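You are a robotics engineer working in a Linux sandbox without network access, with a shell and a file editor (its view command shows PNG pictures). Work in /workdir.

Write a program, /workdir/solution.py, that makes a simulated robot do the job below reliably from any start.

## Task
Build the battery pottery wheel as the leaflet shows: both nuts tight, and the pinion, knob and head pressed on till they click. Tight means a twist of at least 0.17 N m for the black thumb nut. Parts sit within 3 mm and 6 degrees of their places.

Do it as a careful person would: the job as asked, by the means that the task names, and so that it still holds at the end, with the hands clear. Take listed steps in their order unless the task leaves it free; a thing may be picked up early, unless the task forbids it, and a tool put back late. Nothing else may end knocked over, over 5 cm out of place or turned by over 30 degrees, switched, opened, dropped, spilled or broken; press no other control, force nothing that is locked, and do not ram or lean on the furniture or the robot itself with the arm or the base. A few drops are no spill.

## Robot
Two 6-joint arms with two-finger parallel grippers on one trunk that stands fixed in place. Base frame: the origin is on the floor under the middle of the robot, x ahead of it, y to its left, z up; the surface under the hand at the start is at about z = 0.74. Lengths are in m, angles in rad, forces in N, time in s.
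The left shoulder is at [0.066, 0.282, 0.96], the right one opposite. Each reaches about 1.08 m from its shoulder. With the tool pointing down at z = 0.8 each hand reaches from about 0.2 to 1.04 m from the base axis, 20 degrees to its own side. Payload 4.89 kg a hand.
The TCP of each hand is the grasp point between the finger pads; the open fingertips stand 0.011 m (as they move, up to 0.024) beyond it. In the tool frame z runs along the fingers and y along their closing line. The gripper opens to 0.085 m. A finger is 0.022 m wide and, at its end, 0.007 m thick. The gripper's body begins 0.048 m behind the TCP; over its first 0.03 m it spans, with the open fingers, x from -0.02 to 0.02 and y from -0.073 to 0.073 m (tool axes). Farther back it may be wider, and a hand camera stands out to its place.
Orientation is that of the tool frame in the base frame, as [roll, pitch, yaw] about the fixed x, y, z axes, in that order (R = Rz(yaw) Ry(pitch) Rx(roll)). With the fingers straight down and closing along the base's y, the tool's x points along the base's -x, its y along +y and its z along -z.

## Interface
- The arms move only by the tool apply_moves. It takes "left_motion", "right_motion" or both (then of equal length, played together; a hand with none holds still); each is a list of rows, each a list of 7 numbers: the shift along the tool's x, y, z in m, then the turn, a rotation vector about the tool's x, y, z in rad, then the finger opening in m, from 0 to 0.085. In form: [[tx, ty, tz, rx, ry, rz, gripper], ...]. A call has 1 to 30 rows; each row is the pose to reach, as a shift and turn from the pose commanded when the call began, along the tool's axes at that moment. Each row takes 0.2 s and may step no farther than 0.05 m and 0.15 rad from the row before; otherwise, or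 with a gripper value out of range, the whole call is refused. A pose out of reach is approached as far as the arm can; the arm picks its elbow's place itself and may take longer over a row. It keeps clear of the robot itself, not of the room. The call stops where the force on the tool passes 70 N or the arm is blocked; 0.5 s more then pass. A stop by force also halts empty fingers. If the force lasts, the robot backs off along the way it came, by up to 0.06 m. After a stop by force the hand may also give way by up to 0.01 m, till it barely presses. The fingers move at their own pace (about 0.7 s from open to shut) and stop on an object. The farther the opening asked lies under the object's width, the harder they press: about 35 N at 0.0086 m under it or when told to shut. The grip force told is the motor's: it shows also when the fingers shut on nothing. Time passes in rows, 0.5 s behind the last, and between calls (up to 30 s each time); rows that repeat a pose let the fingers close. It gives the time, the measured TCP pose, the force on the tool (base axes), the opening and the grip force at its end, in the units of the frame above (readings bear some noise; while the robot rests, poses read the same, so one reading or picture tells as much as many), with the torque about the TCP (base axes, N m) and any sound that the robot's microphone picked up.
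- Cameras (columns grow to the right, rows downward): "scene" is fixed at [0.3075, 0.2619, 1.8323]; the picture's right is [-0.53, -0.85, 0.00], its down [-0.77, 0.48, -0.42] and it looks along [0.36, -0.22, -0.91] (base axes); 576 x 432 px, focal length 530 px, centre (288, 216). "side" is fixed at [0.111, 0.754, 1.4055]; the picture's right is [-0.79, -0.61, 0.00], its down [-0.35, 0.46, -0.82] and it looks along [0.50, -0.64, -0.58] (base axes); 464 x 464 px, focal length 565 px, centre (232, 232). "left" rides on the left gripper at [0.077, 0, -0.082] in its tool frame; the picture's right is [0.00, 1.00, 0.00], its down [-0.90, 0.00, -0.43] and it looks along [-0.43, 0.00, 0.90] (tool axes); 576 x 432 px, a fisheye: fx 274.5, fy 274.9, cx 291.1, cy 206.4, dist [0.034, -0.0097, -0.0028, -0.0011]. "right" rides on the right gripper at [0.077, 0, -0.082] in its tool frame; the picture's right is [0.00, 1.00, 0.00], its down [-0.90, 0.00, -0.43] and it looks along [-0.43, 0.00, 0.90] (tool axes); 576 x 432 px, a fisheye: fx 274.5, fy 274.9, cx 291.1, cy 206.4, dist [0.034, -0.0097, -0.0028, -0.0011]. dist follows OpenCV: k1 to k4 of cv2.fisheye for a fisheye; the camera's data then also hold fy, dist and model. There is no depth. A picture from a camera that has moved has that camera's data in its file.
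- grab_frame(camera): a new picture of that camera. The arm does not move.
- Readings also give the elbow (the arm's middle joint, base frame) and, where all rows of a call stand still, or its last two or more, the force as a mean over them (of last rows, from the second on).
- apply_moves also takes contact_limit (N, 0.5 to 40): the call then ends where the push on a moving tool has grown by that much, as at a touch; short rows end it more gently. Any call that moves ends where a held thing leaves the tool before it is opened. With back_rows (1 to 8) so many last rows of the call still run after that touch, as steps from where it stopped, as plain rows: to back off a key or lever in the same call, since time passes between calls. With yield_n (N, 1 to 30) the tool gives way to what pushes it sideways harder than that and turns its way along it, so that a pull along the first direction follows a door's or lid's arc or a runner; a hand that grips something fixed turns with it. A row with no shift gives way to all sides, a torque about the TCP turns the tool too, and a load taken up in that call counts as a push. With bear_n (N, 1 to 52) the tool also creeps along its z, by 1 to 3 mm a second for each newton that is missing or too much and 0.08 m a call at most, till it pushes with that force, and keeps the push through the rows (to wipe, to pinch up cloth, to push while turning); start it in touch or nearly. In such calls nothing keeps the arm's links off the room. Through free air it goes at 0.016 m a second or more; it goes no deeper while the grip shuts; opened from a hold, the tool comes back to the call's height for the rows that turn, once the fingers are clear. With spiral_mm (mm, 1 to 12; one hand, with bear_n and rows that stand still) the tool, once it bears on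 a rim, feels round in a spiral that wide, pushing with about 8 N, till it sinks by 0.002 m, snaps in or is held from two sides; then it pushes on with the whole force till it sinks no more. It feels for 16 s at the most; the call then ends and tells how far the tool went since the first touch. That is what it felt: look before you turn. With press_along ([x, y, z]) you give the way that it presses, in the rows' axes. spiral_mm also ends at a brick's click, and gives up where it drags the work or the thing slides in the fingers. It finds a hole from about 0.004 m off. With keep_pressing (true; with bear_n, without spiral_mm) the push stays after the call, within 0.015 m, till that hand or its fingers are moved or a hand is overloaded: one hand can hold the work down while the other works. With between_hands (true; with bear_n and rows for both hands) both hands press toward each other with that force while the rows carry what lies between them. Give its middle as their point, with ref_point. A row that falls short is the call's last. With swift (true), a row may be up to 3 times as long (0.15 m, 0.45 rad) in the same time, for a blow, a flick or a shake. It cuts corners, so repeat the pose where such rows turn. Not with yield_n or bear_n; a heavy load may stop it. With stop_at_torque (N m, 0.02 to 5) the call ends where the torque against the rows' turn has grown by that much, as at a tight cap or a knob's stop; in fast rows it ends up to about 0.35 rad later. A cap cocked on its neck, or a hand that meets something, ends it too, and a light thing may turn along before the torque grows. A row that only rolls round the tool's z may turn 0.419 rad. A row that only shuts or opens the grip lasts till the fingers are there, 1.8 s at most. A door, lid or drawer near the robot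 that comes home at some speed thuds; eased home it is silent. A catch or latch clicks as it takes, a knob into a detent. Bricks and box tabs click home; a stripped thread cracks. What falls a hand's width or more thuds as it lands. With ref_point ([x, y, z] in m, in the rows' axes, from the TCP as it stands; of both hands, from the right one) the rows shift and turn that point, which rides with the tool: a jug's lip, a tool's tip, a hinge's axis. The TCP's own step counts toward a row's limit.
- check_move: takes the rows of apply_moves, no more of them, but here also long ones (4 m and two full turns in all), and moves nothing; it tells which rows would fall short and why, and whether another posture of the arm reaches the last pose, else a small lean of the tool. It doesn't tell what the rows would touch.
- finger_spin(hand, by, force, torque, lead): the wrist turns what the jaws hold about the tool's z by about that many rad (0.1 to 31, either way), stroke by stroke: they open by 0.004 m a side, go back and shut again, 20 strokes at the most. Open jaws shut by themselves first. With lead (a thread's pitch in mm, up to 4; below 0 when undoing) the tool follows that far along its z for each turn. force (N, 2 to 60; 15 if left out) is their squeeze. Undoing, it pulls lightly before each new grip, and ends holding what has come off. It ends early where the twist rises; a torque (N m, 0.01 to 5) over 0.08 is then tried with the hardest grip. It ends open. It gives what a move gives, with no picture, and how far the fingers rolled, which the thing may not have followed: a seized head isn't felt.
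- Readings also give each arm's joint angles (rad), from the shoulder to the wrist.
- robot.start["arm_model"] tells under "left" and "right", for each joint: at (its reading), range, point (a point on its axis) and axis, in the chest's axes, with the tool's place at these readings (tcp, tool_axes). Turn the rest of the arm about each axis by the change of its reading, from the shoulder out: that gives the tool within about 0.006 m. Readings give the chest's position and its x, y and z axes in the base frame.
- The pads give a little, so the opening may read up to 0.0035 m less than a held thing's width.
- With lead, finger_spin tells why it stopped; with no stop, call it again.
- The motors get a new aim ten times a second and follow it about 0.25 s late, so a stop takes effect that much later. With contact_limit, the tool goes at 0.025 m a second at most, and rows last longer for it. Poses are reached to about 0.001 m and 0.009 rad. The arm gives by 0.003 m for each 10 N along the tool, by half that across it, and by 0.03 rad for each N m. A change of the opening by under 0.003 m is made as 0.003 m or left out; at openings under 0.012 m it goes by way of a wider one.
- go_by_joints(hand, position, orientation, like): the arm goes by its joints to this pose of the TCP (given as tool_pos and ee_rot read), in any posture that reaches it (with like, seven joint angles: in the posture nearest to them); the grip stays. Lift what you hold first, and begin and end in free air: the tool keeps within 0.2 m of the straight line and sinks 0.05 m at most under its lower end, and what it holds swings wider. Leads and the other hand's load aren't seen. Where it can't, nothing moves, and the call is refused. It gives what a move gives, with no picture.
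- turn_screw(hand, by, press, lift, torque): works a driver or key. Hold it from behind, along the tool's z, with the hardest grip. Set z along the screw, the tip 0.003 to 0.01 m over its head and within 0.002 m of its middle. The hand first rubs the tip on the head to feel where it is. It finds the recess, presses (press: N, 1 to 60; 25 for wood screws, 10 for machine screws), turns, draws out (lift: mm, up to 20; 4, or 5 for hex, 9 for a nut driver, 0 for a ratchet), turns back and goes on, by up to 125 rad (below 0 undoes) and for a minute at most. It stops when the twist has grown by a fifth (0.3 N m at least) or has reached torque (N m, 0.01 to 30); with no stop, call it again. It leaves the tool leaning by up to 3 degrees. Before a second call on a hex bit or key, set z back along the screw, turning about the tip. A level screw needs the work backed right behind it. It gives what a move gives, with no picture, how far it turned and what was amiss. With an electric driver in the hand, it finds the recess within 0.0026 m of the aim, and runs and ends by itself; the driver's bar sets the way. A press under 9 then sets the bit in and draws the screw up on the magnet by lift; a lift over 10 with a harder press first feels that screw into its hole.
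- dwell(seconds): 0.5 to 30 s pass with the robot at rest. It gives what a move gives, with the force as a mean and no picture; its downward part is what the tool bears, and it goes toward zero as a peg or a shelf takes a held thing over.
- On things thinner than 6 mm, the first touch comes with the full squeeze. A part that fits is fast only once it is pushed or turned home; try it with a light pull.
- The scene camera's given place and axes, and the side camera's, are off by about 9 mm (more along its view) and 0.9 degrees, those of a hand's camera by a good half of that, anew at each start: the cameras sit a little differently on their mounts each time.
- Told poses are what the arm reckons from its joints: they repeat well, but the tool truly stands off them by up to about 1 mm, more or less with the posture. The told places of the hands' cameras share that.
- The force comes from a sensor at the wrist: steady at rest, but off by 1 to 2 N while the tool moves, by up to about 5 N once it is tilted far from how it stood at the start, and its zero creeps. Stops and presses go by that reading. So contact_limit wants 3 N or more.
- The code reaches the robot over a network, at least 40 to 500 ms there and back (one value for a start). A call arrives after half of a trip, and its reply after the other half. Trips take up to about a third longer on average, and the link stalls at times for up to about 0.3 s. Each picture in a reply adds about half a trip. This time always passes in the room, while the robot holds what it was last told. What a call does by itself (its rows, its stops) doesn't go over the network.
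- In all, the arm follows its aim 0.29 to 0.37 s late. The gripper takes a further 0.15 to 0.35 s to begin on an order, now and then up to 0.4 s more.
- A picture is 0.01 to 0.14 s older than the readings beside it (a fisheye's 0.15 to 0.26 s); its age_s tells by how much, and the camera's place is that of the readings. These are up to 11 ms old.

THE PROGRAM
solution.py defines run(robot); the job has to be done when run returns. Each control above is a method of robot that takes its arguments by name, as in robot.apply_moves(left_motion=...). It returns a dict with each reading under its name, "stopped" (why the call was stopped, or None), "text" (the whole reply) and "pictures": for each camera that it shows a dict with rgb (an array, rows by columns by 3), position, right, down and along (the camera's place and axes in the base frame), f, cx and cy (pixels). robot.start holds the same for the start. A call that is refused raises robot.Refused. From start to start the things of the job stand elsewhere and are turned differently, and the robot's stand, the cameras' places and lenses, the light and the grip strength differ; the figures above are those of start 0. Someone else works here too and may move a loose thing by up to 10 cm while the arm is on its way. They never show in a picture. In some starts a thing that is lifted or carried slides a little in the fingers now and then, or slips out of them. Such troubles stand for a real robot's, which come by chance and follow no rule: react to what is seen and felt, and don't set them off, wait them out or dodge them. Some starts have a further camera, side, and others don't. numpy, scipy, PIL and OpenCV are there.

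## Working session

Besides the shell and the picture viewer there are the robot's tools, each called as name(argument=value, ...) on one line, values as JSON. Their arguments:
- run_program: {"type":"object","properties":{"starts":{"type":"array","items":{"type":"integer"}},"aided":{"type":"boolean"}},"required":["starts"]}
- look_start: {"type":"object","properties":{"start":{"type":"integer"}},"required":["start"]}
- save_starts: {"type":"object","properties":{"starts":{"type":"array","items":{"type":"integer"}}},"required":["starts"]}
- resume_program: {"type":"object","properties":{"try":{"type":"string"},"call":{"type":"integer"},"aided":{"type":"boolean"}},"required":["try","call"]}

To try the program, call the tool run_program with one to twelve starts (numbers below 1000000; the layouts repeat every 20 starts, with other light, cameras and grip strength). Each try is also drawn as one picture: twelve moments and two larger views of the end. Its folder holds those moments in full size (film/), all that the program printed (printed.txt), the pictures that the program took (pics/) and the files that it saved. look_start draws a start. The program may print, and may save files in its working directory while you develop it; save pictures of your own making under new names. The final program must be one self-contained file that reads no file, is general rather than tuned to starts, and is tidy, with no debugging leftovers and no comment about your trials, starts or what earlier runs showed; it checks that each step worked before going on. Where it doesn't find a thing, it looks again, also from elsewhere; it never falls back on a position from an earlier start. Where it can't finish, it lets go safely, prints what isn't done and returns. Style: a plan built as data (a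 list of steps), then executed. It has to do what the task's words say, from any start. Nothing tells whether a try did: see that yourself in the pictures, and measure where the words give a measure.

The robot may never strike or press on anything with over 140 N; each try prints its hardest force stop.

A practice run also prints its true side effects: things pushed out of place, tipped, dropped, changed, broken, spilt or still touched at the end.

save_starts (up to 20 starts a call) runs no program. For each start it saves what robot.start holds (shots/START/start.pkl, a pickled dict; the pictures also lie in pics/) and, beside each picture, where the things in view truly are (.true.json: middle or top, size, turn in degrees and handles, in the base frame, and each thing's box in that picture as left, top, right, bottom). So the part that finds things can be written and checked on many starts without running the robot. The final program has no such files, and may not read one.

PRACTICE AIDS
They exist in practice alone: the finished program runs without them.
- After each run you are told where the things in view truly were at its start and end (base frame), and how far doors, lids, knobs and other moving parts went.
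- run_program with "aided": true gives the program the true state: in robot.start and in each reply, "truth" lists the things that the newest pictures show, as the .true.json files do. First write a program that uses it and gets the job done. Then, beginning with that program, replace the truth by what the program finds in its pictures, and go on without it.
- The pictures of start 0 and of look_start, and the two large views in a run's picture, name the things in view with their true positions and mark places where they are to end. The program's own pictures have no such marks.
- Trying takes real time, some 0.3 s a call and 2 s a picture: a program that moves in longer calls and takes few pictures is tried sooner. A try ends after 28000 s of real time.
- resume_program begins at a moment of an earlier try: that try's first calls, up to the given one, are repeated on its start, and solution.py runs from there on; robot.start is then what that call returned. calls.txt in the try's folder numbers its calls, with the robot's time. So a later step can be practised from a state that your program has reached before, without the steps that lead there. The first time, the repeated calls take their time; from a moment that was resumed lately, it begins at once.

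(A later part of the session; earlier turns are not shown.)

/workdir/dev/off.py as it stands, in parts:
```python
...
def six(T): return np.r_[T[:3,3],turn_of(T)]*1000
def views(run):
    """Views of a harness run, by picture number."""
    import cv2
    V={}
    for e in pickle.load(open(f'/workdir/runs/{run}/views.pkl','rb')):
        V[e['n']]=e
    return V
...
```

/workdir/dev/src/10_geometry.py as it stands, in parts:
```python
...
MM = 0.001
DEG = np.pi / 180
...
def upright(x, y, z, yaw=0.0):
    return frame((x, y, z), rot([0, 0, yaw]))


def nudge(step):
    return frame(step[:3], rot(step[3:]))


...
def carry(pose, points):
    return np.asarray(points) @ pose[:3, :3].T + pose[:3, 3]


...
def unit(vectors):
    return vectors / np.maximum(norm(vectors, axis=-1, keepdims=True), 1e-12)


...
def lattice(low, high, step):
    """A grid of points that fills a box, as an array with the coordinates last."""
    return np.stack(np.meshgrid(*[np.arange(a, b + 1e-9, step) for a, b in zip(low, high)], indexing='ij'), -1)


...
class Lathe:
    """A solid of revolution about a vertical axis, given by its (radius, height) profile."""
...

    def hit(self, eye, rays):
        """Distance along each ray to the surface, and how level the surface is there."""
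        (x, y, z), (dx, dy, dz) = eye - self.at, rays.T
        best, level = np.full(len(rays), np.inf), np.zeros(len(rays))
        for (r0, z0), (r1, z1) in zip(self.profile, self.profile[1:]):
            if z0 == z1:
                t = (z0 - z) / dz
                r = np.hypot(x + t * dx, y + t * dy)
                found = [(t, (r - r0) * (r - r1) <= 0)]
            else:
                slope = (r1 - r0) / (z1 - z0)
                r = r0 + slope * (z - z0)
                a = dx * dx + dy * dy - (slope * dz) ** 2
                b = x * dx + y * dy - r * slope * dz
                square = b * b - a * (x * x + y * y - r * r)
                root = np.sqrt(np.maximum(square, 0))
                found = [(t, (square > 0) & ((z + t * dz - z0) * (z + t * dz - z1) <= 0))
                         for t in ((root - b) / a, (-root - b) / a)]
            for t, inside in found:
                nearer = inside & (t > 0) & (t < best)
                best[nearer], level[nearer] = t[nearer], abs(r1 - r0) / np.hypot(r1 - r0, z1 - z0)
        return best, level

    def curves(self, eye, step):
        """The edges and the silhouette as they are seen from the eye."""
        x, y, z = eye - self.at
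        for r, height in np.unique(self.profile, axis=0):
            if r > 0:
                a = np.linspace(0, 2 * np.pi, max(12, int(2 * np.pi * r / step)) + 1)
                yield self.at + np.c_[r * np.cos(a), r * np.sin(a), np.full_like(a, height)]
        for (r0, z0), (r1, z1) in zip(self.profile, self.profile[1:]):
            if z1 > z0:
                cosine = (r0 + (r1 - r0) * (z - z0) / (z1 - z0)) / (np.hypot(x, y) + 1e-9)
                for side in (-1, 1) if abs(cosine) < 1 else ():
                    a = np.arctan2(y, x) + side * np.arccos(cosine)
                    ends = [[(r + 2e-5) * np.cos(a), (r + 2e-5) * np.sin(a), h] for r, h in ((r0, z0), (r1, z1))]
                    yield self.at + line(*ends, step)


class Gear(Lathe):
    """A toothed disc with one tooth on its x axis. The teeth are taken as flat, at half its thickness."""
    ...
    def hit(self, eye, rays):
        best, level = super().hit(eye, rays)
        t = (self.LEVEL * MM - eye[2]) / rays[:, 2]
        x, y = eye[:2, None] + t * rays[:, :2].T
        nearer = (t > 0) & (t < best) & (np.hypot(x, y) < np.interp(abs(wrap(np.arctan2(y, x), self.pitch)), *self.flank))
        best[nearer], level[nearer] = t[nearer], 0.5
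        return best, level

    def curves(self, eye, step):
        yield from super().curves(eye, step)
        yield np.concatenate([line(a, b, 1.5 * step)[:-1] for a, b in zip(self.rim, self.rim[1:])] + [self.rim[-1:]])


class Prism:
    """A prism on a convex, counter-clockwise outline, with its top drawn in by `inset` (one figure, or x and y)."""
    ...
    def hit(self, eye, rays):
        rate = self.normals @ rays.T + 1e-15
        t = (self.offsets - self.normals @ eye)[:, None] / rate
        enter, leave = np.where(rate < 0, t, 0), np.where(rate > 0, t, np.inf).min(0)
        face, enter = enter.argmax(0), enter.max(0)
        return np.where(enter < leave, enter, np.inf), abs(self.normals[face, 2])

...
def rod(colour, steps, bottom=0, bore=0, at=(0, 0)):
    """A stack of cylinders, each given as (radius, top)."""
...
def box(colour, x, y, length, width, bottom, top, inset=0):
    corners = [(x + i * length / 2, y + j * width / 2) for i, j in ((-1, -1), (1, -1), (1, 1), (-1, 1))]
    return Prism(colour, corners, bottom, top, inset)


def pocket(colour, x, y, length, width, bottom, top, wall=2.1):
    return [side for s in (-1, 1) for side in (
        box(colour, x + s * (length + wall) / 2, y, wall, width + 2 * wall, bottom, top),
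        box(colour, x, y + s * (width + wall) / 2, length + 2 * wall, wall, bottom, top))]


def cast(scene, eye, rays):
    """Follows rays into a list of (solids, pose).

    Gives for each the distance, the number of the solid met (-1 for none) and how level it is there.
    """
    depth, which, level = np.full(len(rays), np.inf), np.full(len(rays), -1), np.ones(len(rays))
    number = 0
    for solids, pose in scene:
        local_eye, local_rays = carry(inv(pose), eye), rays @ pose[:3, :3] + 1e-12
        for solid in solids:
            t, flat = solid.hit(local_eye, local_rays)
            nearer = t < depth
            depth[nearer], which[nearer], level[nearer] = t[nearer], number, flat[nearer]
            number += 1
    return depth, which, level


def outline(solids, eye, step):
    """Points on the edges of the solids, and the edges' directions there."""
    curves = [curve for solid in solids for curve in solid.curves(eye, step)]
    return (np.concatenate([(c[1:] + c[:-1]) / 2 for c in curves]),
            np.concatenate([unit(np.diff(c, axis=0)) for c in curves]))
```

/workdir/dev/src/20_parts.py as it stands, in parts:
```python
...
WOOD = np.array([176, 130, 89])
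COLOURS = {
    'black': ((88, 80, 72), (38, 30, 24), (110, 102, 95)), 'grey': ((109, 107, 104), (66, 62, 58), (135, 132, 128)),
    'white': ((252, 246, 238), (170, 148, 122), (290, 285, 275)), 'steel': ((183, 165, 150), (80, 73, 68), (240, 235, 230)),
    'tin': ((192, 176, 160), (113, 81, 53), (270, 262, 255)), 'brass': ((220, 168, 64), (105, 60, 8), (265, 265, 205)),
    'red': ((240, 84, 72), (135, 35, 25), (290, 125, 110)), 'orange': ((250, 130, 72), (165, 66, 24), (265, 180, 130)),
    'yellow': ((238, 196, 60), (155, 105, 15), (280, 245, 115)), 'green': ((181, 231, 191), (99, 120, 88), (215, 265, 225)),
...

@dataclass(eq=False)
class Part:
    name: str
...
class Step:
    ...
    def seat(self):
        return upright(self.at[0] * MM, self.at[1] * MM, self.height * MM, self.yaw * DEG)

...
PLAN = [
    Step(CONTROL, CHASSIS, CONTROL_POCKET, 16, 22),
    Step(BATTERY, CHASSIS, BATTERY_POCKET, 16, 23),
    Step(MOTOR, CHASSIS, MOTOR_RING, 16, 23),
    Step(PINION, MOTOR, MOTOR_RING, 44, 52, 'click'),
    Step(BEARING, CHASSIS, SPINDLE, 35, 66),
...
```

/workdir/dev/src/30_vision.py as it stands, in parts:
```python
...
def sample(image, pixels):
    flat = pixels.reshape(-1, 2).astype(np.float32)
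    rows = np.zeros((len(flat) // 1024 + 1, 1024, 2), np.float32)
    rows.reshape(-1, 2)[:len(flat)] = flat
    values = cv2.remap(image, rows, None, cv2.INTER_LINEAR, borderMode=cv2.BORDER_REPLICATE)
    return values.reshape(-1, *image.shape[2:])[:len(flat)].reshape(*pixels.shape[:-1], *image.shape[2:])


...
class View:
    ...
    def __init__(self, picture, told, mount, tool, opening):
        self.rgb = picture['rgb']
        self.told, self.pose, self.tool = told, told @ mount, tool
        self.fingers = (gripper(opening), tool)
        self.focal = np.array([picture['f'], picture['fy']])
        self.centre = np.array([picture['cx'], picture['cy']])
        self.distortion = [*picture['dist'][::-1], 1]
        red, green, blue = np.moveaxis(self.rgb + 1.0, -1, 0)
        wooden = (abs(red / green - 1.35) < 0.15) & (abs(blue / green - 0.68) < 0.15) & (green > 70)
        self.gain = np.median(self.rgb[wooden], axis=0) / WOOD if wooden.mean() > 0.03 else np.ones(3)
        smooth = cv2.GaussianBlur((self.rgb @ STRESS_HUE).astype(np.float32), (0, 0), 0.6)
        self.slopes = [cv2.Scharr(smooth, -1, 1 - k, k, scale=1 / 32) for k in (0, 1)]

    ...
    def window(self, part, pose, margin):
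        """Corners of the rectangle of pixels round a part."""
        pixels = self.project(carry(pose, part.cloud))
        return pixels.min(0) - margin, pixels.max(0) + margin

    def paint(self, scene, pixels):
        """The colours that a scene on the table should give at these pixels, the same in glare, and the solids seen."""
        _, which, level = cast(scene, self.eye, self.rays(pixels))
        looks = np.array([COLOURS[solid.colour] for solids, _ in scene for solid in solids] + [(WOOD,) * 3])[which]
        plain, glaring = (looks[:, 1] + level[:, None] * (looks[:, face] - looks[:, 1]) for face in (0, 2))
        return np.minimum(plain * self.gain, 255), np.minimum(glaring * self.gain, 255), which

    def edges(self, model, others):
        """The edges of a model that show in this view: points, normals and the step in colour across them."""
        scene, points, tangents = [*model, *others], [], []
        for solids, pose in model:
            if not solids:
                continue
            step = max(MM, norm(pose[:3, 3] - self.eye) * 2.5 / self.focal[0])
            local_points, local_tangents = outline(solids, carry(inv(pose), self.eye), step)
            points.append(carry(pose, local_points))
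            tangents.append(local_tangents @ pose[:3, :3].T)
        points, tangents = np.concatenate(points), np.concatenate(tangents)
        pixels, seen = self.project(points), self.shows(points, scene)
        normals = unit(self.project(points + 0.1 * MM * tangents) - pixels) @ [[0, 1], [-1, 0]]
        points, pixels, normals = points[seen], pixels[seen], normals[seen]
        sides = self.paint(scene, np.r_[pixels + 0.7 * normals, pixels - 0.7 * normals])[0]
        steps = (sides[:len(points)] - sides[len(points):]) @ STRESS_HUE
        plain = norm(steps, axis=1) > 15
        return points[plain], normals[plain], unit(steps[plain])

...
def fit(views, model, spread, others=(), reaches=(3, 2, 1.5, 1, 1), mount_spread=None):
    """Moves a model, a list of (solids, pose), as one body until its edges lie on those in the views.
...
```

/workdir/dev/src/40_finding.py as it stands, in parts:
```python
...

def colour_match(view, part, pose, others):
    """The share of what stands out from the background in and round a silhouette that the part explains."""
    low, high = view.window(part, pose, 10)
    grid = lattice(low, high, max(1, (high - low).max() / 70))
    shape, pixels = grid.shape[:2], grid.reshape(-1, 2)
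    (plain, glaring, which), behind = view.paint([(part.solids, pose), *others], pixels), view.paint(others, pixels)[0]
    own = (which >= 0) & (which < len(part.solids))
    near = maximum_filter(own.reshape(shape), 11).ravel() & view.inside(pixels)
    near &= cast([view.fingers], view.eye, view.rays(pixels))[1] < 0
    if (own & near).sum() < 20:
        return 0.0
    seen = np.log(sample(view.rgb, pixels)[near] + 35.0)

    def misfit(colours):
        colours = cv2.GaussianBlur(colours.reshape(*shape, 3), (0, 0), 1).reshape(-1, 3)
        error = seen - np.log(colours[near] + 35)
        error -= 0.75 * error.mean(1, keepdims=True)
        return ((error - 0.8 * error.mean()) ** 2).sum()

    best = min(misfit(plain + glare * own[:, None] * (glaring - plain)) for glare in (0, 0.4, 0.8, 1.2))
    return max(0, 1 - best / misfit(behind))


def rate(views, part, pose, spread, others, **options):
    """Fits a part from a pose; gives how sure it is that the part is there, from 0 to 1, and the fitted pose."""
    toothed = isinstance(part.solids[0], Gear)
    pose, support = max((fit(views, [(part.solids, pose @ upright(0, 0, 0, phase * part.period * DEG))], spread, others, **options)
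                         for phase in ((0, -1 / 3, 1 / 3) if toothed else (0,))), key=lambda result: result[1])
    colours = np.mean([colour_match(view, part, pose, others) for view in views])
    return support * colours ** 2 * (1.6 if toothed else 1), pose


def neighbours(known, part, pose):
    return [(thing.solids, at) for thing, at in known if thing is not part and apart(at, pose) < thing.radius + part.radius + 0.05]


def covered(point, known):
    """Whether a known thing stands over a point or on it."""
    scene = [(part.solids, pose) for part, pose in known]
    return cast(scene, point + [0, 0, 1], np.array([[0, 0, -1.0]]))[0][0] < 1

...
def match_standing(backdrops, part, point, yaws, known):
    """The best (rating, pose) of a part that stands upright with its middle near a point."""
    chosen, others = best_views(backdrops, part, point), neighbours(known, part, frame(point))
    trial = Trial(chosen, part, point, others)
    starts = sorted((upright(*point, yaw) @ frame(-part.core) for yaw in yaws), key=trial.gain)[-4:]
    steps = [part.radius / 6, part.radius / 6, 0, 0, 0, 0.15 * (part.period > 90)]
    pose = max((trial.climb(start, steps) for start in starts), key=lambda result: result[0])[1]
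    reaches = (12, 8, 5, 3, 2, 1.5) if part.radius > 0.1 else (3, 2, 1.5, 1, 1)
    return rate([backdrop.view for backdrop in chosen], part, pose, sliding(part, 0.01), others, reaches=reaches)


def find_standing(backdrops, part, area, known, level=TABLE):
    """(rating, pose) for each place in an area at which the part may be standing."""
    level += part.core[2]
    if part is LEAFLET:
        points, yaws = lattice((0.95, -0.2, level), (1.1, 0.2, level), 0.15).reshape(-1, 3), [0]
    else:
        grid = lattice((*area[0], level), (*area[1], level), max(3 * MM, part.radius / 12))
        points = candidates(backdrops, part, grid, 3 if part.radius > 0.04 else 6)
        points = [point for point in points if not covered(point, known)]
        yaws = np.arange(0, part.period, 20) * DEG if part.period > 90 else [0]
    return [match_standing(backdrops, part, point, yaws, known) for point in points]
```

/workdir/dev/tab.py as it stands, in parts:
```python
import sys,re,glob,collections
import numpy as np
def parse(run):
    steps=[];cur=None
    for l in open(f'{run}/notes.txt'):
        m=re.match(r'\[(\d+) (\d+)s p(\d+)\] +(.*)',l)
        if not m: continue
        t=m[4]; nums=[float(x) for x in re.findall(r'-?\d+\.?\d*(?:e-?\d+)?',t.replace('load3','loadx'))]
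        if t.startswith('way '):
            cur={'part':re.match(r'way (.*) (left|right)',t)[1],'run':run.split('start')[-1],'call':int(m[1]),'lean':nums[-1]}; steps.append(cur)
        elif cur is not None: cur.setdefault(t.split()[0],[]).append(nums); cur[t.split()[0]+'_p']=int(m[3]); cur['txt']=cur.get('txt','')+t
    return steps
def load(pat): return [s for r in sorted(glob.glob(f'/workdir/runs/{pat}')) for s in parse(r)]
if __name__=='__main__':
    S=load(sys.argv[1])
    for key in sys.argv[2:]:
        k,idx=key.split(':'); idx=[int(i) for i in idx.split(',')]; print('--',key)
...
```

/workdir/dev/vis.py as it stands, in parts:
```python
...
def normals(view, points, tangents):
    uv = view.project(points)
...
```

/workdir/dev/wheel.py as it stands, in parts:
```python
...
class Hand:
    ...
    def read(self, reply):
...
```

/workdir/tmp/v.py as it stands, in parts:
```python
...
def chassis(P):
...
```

```bash
cd /workdir
cat > solution.py <<'EOF'
import sys; sys.path.insert(0,'/workdir/dev')
import harness
def run(robot): harness.run(robot)
EOF
python - <<'EOF'
p='dev/src/10_geometry.py'; s=open(p).read()
a=s.index('    def hit(self, eye, rays):\n        """Distance'); b=s.index('    def curves(self, eye, step):\n        """The edges and')
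s=s[:a]+'''    def hit(self, eye, rays, up):
        """Distance along each ray to the surface, and how far the surface faces up there."""
        (x, y, z), (dx, dy, dz) = eye - self.at, rays.T
        best, level = np.full(len(rays), np.inf), np.zeros(len(rays))
        for (r0, z0), (r1, z1) in zip(self.profile, self.profile[1:]):
            if z0 == z1:
                t = (z0 - z) / dz
                r = np.hypot(x + t * dx, y + t * dy)
                found = [(t, (r - r0) * (r - r1) <= 0)]
            else:
                slope = (r1 - r0) / (z1 - z0)
                r = r0 + slope * (z - z0)
                a = dx * dx + dy * dy - (slope * dz) ** 2
                b = x * dx + y * dy - r * slope * dz
                square = b * b - a * (x * x + y * y - r * r)
                root = np.sqrt(np.maximum(square, 0))
                found = [(t, (square > 0) & ((z + t * dz - z0) * (z + t * dz - z1) <= 0))
                         for t in ((root - b) / a, (-root - b) / a)]
            for t, inside in found:
                nearer = np.flatnonzero(inside & (t > 0) & (t < best))
                if len(nearer):
                    best[nearer] = t[nearer]
                    outward = unit((x, y) + t[nearer, None] * rays[nearer, :2]) @ up[:2]
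                    level[nearer] = ((z1 - z0) * outward + (r0 - r1) * up[2]) / np.hypot(r1 - r0, z1 - z0)
        return best, level

'''+s[b:]
s=s.replace('''    def hit(self, eye, rays):
        best, level = super().hit(eye, rays)''','''    def hit(self, eye, rays, up):
        best, level = super().hit(eye, rays, up)''')
s=s.replace('''    def hit(self, eye, rays):
        rate =''','''    def hit(self, eye, rays, up):
        rate =''')
s=s.replace("abs(self.normals[face, 2])","(self.normals @ up)[face]")
s=s.replace("solid.hit(local_eye, local_rays)","solid.hit(local_eye, local_rays, pose[2, :3])")
s=s.replace("    return depth, which, level\n","    return depth, which, np.maximum(level, 0)\n")
s=s.replace("and how level it is there.","and how far it faces up there.")
s=s.replace('''def outline(solids''','''def surface(solids, step):
    """Points on the edges and all over the outside of the solids."""
    edges = outline(solids, np.array([0, 0, 2.0]), step)[0]
    low, high, points = edges.min(0), edges.max(0), [edges]
    for direction in np.r_[np.eye(3), -np.eye(3)]:
        eye = (low + high) / 2 + 5 * direction
        rays = unit(lattice(low, np.where(direction, low, high), step).reshape(-1, 3) - eye)
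        depth = cast([(solids, np.eye(4))], eye, rays)[0]
        points.append(eye + (rays * depth[:, None])[np.isfinite(depth)])
    return np.concatenate(points)


def outline(solids''')
open(p,'w').write(s)

p='dev/src/20_parts.py'; s=open(p).read()
a=s.index('@dataclass(eq=False)\nclass Part'); b=s.index('@dataclass(eq=False)\nclass Step')
s=s[:a]+'''@dataclass(frozen=True)
class Handle:
    """A place by which the jaws can hold a part."""
    width: float
    height: float           # of its middle
    x: float = 0
    jaws: tuple = None      # allowed directions of the closing line; None is any


@dataclass(eq=False)
class Part:
    name: str
    solids: list
    handles: list = ()      # the part is put in by the first of them
    tips: float = 0         # height of the fingertips over the part's foot in that grip
    period: float = 0       # turn after which the part looks the same; 0 if it is round

    def __post_init__(self):
        above = np.array([0.0, 0.0, 2.0])
        edges = outline(self.solids, above, MM)[0]
        self.low, self.high = edges.min(0), edges.max(0)
        self.middle, self.height = (self.low + self.high) / 2, self.high[2]
        self.radius = norm(edges[:, :2], axis=1).max()
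        self.cloud = surface(self.solids, max(4 * MM, self.radius / 16))
        self.colour = self.solids[0].colour
        body = outline([solid for solid in self.solids if solid.colour == self.colour], above, MM)[0]
        self.core = (body.min(0) + body.max(0)) / 2     # middle of what has the main colour

    @property
    def keyed(self):
        """Whether the part fits only when it is turned the right way."""
        return self.period > 90


def socket(radius):
    """The mouth of a hole in the underside of a part."""
    return rod('hole', [(radius, 0)], -0.05)


SPINDLE, IDLER_PIN, MOTOR_RING, CONTROL_POCKET = (-35, 0), (1.8, 17.2), (27.5, 24.05), (62, -30)
BATTERY_POCKET, PEG, STUDS = (10, -36.2), (36.3, 34.1), ((80, 45), (-80, -45))

CHASSIS = Part('chassis', [
    box('grey', 0, 0, 190, 120, 0, 9.8), box('grey', 0, 0, 184, 114, 9.8, 13), box('grey', 0, 0, 184, 114, 13, 15, 2.3),
    *pocket('grey', *BATTERY_POCKET, 50.5, 28.5, 15, 23), box('red', 28.1, -36.2, 12.5, 25.5, 15, 15.2),
    *pocket('grey', *CONTROL_POCKET, 32.5, 26.3, 15, 21.7), rod('grey', [(16.2, 23)], 15, 13.6, MOTOR_RING),
    rod('grey', [(9, 34.3)], 15, at=SPINDLE), rod('steel', [(3.9, 65.5)], 34.3, at=SPINDLE),
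    rod('steel', [(3, 57)], 15, at=IDLER_PIN),
    *[rod('grey', [(5.9, 62)], 15, at=at) for at in STUDS], *[rod('steel', [(3, 72)], 62, at=at) for at in STUDS],
], period=360)
PILLAR = Part('pillar', [rod('grey', [(5.9, 62)])], [Handle(11.8, 50)], tips=40)
CONTROL = Part('speed control', [box('blue', 0, 0, 30, 24, 0, 21.3), rod('steel', [(4.1, 50.5), (2.5, 59.5)], 21.3)],
               [Handle(24, 14, jaws=(90,)), Handle(30, 14, jaws=(0,)), Handle(8.2, 38)], tips=9, period=180)
BATTERY = Part('battery pack', [box('white', -6, 0, 36, 26, 0, 18), box('red', 18, 0, 12, 26, 0, 18)],
               [Handle(26, 12, jaws=(90,)), Handle(48, 12, jaws=(0,))], tips=10, period=360)
MOTOR = Part('motor', [rod('tin', [(12.7, 26.3)]), rod('steel', [(2.1, 36)], 26.3)], [Handle(25.6, 17)], tips=12)
PINION = Part('pinion', [Gear('red', 10, 6.5, 11.7), rod('red', [(7.35, 16.1)], 8), socket(2.2)],
              [Handle(14.7, 13), Handle(23, 5)], tips=9.5, period=36)
BEARING = Part('thrust bearing', [rod('brass', [(12, 9)], bore=4.7)], [Handle(24, 5.5)], tips=2)
SLEEVE = Part('spacer sleeve', [rod('black', [(7.3, 28)], bore=3.5)], [Handle(14.6, 18)], tips=15)
IDLER = Part('idler gear', [Gear('yellow', 16, 13.4, 18.2), rod('yellow', [(8.1, 16.3)], 8, 3.4), socket(3.4)],
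             [Handle(16, 13), Handle(36, 5)], tips=9.5, period=22.5)
SPINDLE_GEAR = Part('spindle gear', [Gear('white', 24, 21.4, 25.9), rod('white', [(8, 37.8), (4.9, 47)], 8), socket(4.2)],
                    [Handle(16, 26), Handle(51.5, 5)], tips=22, period=15)
COVER = Part('cover', [
    box('green', 0, 0, 190, 120, 0, 53.7), rod('green', [(16.8, 70)], 53.7, 8.8, SPINDLE),
    rod('green', [(4.6, 68)], 53.7, at=PEG), rod('hole', [(5.55, 53.8)], 53.7, at=CONTROL_POCKET),
    *[rod('hole', [(3.7, 53.8)], 53.7, at=at) for at in STUDS],
], [Handle(34.6, 65, SPINDLE[0], (0, 15, -15, 30, -30, 45, -45))], tips=56, period=360)
KNOB = Part('speed knob', [rod('white', [(13, 15)]), socket(2.6)], [Handle(26, 8)], tips=3)
NUTS = [Part('thumb nut', [rod('black', [(12.5, 13)], bore=3.3)], [Handle(25, 7)], tips=3) for _ in STUDS]
PAN = Part('slip pan', [
    Lathe('purple', [(18.6, 0), (43, 0), (50, 27), (46.8, 27), (40.6, 3), (21.7, 3), (21.7, 13), (18.6, 13), (18.6, 0)]),
], [Handle(43.4, 11)], tips=5)
HEAD = Part('wheel head', [rod('orange', [(8, 13), (27.8, 21)]), socket(5)], [Handle(55.6, 17), Handle(16, 6)], tips=11.5)
POST = Part('guide post', [rod('teal', [(9.3, 46), (5, 62)]), socket(4.9)], [Handle(18.6, 32)], tips=30)
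GUIDE_ARM = Part('guide arm', [
    rod('teal', [(10.5, 14)], bore=5.5),
    Prism('teal', [(8.5, -6.35), (45.2, -6.35), (55.7, -2), (55.7, 2), (45.2, 6.35), (8.5, 6.35)], 0, 11.7),
], [Handle(21, 7, 0, (90,)), Handle(12.7, 7, 28, (90,)), Handle(66, 7, 22.6, (0,))], tips=3, period=360)
LEAFLET = Part('leaflet', [box('print', 0, 0, 272, 410, 0, 260, inset=(135, 0))], period=360)


'''+s[b:]
open(p,'w').write(s)

p='dev/src/30_vision.py'; s=open(p).read()
a=s.index('    def paint('); b=s.index('    def edges(')
s=s[:a]+'''    def colours(self, scene, which, level):
        """The colours in which a scene on the table should show, given what `cast` found."""
        looks = []
        for colour in [solid.colour for solids, _ in scene for solid in solids]:
            (top, wall, glaring), light = np.array(COLOURS[colour]), self.light.get(colour, 0)
            looks.append((wall, top + light * (glaring - top if light > 0 else top)))
        wall, top = np.moveaxis(np.array(looks + [(WOOD, WOOD)])[which], 1, 0)
        return np.minimum((wall + level[:, None] * (top - wall)) * self.gain, 255)

    def paint(self, scene, pixels):
        return self.colours(scene, *cast(scene, self.eye, self.rays(pixels))[1:])

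'''+s[b:]
s=s.replace("np.r_[pixels + 0.7 * normals, pixels - 0.7 * normals])[0]","np.r_[pixels + 0.7 * normals, pixels - 0.7 * normals])")
s=s.replace("""        smooth = cv2""","""        self.light = {}     # on the level faces of each material: below 0 is shade, 1 is glare
        smooth = cv2""")
open(p,'w').write(s)

p='dev/src/40_finding.py'; s=open(p).read()
a=s.index('def colour_match'); b=s.index('def neighbours')
s=s[:a]+'''def colour_match(view, part, pose, others):
    """The share of what stands out from the background in and round a silhouette that the part explains.

    Also sets how the part's material is lit in the view.
    """
    low, high = view.window(part, pose, 10)
    grid = lattice(low, high, max(1, (high - low).max() / 70))
    shape, pixels, scene = grid.shape[:2], grid.reshape(-1, 2), [(part.solids, pose), *others]
    rays = view.rays(pixels)
    _, which, level = cast(scene, view.eye, rays)
    own = (which >= 0) & (which < len(part.solids))
    near = maximum_filter(own.reshape(shape), 11).ravel() & view.inside(pixels)
    near &= cast([view.fingers], view.eye, rays)[1] < 0
    if (own & near).sum() < 20:
        return 0.0
    seen = np.log(sample(view.rgb, pixels)[near] + 35.0)

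    def misfit(colours):
        colours = cv2.GaussianBlur(colours.reshape(*shape, 3), (0, 0), 1).reshape(-1, 3)
        error = seen - np.log(colours[near] + 35)
        error -= 0.75 * error.mean(1, keepdims=True)
        return ((error - 0.8 * error.mean()) ** 2).sum()

    def misfit_in(light):
        view.light[part.colour] = light
        return misfit(view.colours(scene, which, level))

    under_hand = norm(carry(pose, part.middle) - view.tool[:3, 3]) < 0.07
    best = misfit_in(min((0, 0.4, 0.8, 1.2) + (-0.25, -0.45, -0.65) * under_hand, key=misfit_in))
    return max(0, 1 - best / misfit(view.paint(others, pixels)))


def rate(views, part, pose, spread, others, **options):
    """Fits a part from a pose; gives how sure it is that the part is there, from 0 to 1, and the fitted pose."""
    for view in views:
        colour_match(view, part, pose, others)
    phases = (0, -1 / 3, 1 / 3) if isinstance(part.solids[0], Gear) else (0,)
    pose, support = max((fit(views, [(part.solids, pose @ upright(0, 0, 0, phase * part.period * DEG))], spread, others, **options)
                         for phase in phases), key=lambda result: result[1])
    return support * np.mean([colour_match(view, part, pose, others) for view in views]) ** 2, pose


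'''+s[b:]
s=s.replace("(part.period > 90)","part.keyed").replace("if part.period > 90 else","if part.keyed else")
s=s.replace("(-0.25, -0.45, -0.65) * under_hand","(-0.25, -0.45, -0.65) * bool(under_hand)")
open(p,'w').write(s)
EOF
dev/build.sh; cat > tmp/h.py <<'EOF'
import sys; sys.path.insert(0,'/workdir/dev')
from off import *
import tab,re
P={s.part.name:s.part for s in PLAN}
def pairs():
    for s in tab.load('009*'):
        if 'load' not in s: continue
        run=f"009_start{s['run']}"; E=views(run); h=np.array(s['held'][0][-6:])/1000
        yield P[s['part']],view(run,E[s['held_p']]),view(run,E[s['load_p']]),nudge(h),s['run']
if __name__=='__main__':
  R={}
  for part,a,b,held,run in pairs():
    out=[]
    for v in (a,b):
        T=v.tool@held; colour_match(v,part,T,[])
        f,s=fit([v],[([],v.tool),(part.solids,T)],[0.002,0.002,0,0,0,0],reaches=(4,2.5,1.5,1,1)); out.append((six(inv(v.tool)@f),s))
    R.setdefault(part.name,[]).append(f'{(out[1][0]-out[0][0])[0]:.1f}/{(out[1][0]-out[0][0])[1]:.1f}({out[0][1]*100:.0f},{out[1][1]*100:.0f})')
  for k in R: print(k[-8:],*R[k][:9])
EOF
python tmp/h.py
```

```text
 control 0.5/-0.1(35,31) 0.7/-0.1(35,34) 3.1/0.1(34,24) 0.2/-0.2(36,29) 0.3/0.2(49,32) 0.2/0.2(40,34) 0.1/0.0(40,33) 0.5/-0.1(39,28)
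ery pack 0.3/-0.2(59,45) 0.0/-0.1(42,46) 0.2/0.2(48,47) -0.0/-0.3(45,41) 0.1/0.1(62,54) 0.1/0.0(46,46) 0.2/-0.3(58,52) -0.1/0.1(47,46)
motor 0.4/-0.2(27,24) 0.2/-0.0(22,32) -0.3/-0.2(27,27) 0.2/-0.2(26,23) 0.5/0.2(25,28) 0.8/0.0(25,21) -0.3/-0.1(28,27) -0.6/0.1(26,33)
pinion 0.2/-0.1(20,22) 0.3/-0.3(10,22) -0.5/0.7(15,11) -0.0/-0.2(36,20) 0.6/0.4(33,17) -0.3/0.1(18,28) -0.1/-1.3(18,11) 0.4/-0.2(32,15)
r sleeve -0.1/0.0(49,51) -0.1/-0.0(37,32) -0.1/0.6(34,25) -0.1/0.1(36,30) 0.1/0.2(44,40) -0.2/0.1(39,47) 0.1/0.2(54,35) 0.1/-0.1(63,40)
ler gear -0.1/-0.1(18,22) -0.4/0.1(18,36) 0.0/-0.5(17,25) -0.1/0.2(25,14) -0.3/-0.2(23,35) 0.3/0.2(12,18) -0.1/0.1(10,26) -0.1/0.5(25,8)
dle gear -0.0/-0.0(34,27) 0.1/0.0(32,19) -0.0/0.0(29,27) 0.1/0.2(22,15) -0.1/-0.1(27,27) -0.0/0.1(29,28) 0.1/0.2(28,20) 0.0/0.0(24,21)
cover 0.1/-0.0(48,46) 0.2/-0.1(69,55) 0.5/-0.4(34,21) -0.2/0.0(74,69) -0.2/-0.0(56,49) -0.1/-0.1(46,37) 0.1/-0.1(59,52) 0.3/-0.1(64,58)
eed knob -0.4/0.4(43,2) -0.3/1.0(39,3) 0.3/-0.1(43,13) 0.0/0.0(35,12) -0.5/1.4(36,3) -0.1/-0.2(25,3) 2.1/0.3(37,15) -0.3/-0.7(39,3)
humb nut -0.0/0.0(53,59) 0.1/0.0(58,66) -0.0/-0.1(57,51) -0.0/-0.0(51,67) 0.0/0.1(50,57) 0.0/0.0(48,45) 0.1/0.0(60,53) 0.0/-0.1(53,50) 0.0/-0.1(49,52)
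slip pan -0.1/0.1(38,35) -0.7/0.1(63,7) 0.1/-0.1(54,10) 0.3/0.2(40,15) -0.6/-0.6(34,4) -0.3/-0.1(19,10) -0.6/-0.3(55,12) 0.4/0.1(53,6)
eel head -0.2/-0.0(46,42) -0.1/0.0(50,35) -0.1/-0.0(43,30) -0.2/-0.1(37,40) -0.1/0.1(46,47) -0.1/-0.0(40,40)
ide post -0.2/0.1(45,40) 0.1/0.1(43,31) 0.0/-0.1(42,36) -0.1/0.1(39,35) -0.0/0.0(38,28) -0.5/0.1(18,37) -0.0/-0.1(36,28) 0.1/-0.2(35,28)
uide arm 0.0/0.0(60,48) -0.3/0.1(57,39) 0.1/0.2(48,30) 0.4/0.1(48,27) -0.2/0.1(58,28) -0.3/-0.0(57,52) -0.5/0.8(59,20) -0.4/0.0(67,47)
 bearing -0.0/0.1(56,56) 0.0/0.0(60,54) 0.2/0.1(58,40) -0.1/-0.0(58,53) -0.0/0.1(49,68) 0.0/-0.0(62,60)
```

```bash
cd /workdir && ls && ls dev dev/src tmp && wc -l dev/src/*
```

```text
dev
pics
runs
shots
solution.py
start0
tmp
dev:
__pycache__
arm.py
ba.py
build.sh
dims.py
geo.py
harness.py
mont.py
off.py
src
tab.py
vis.py
wheel.py
xlib.py

dev/src:
10_geometry.py
20_parts.py
30_vision.py
40_finding.py
50_hand.py
60_planning.py
70_builder.py

tmp:
a.png
b.png
c.py
col.pkl
d.py
e.py
f.py
g.py
h.py
k.py
m.py
m12l.npy
m12r.npy
mounts.pkl
ms12.pkl
o1
o2
pq.pkl
r.py
r2.py
rows0.pkl
rows3.pkl
tab.py
v.py
v2.py
v3.py
  245 dev/src/10_geometry.py
  142 dev/src/20_parts.py
  175 dev/src/30_vision.py
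  188 dev/src/40_finding.py
  148 dev/src/50_hand.py
   50 dev/src/60_planning.py
  414 dev/src/70_builder.py
 1362 total
```

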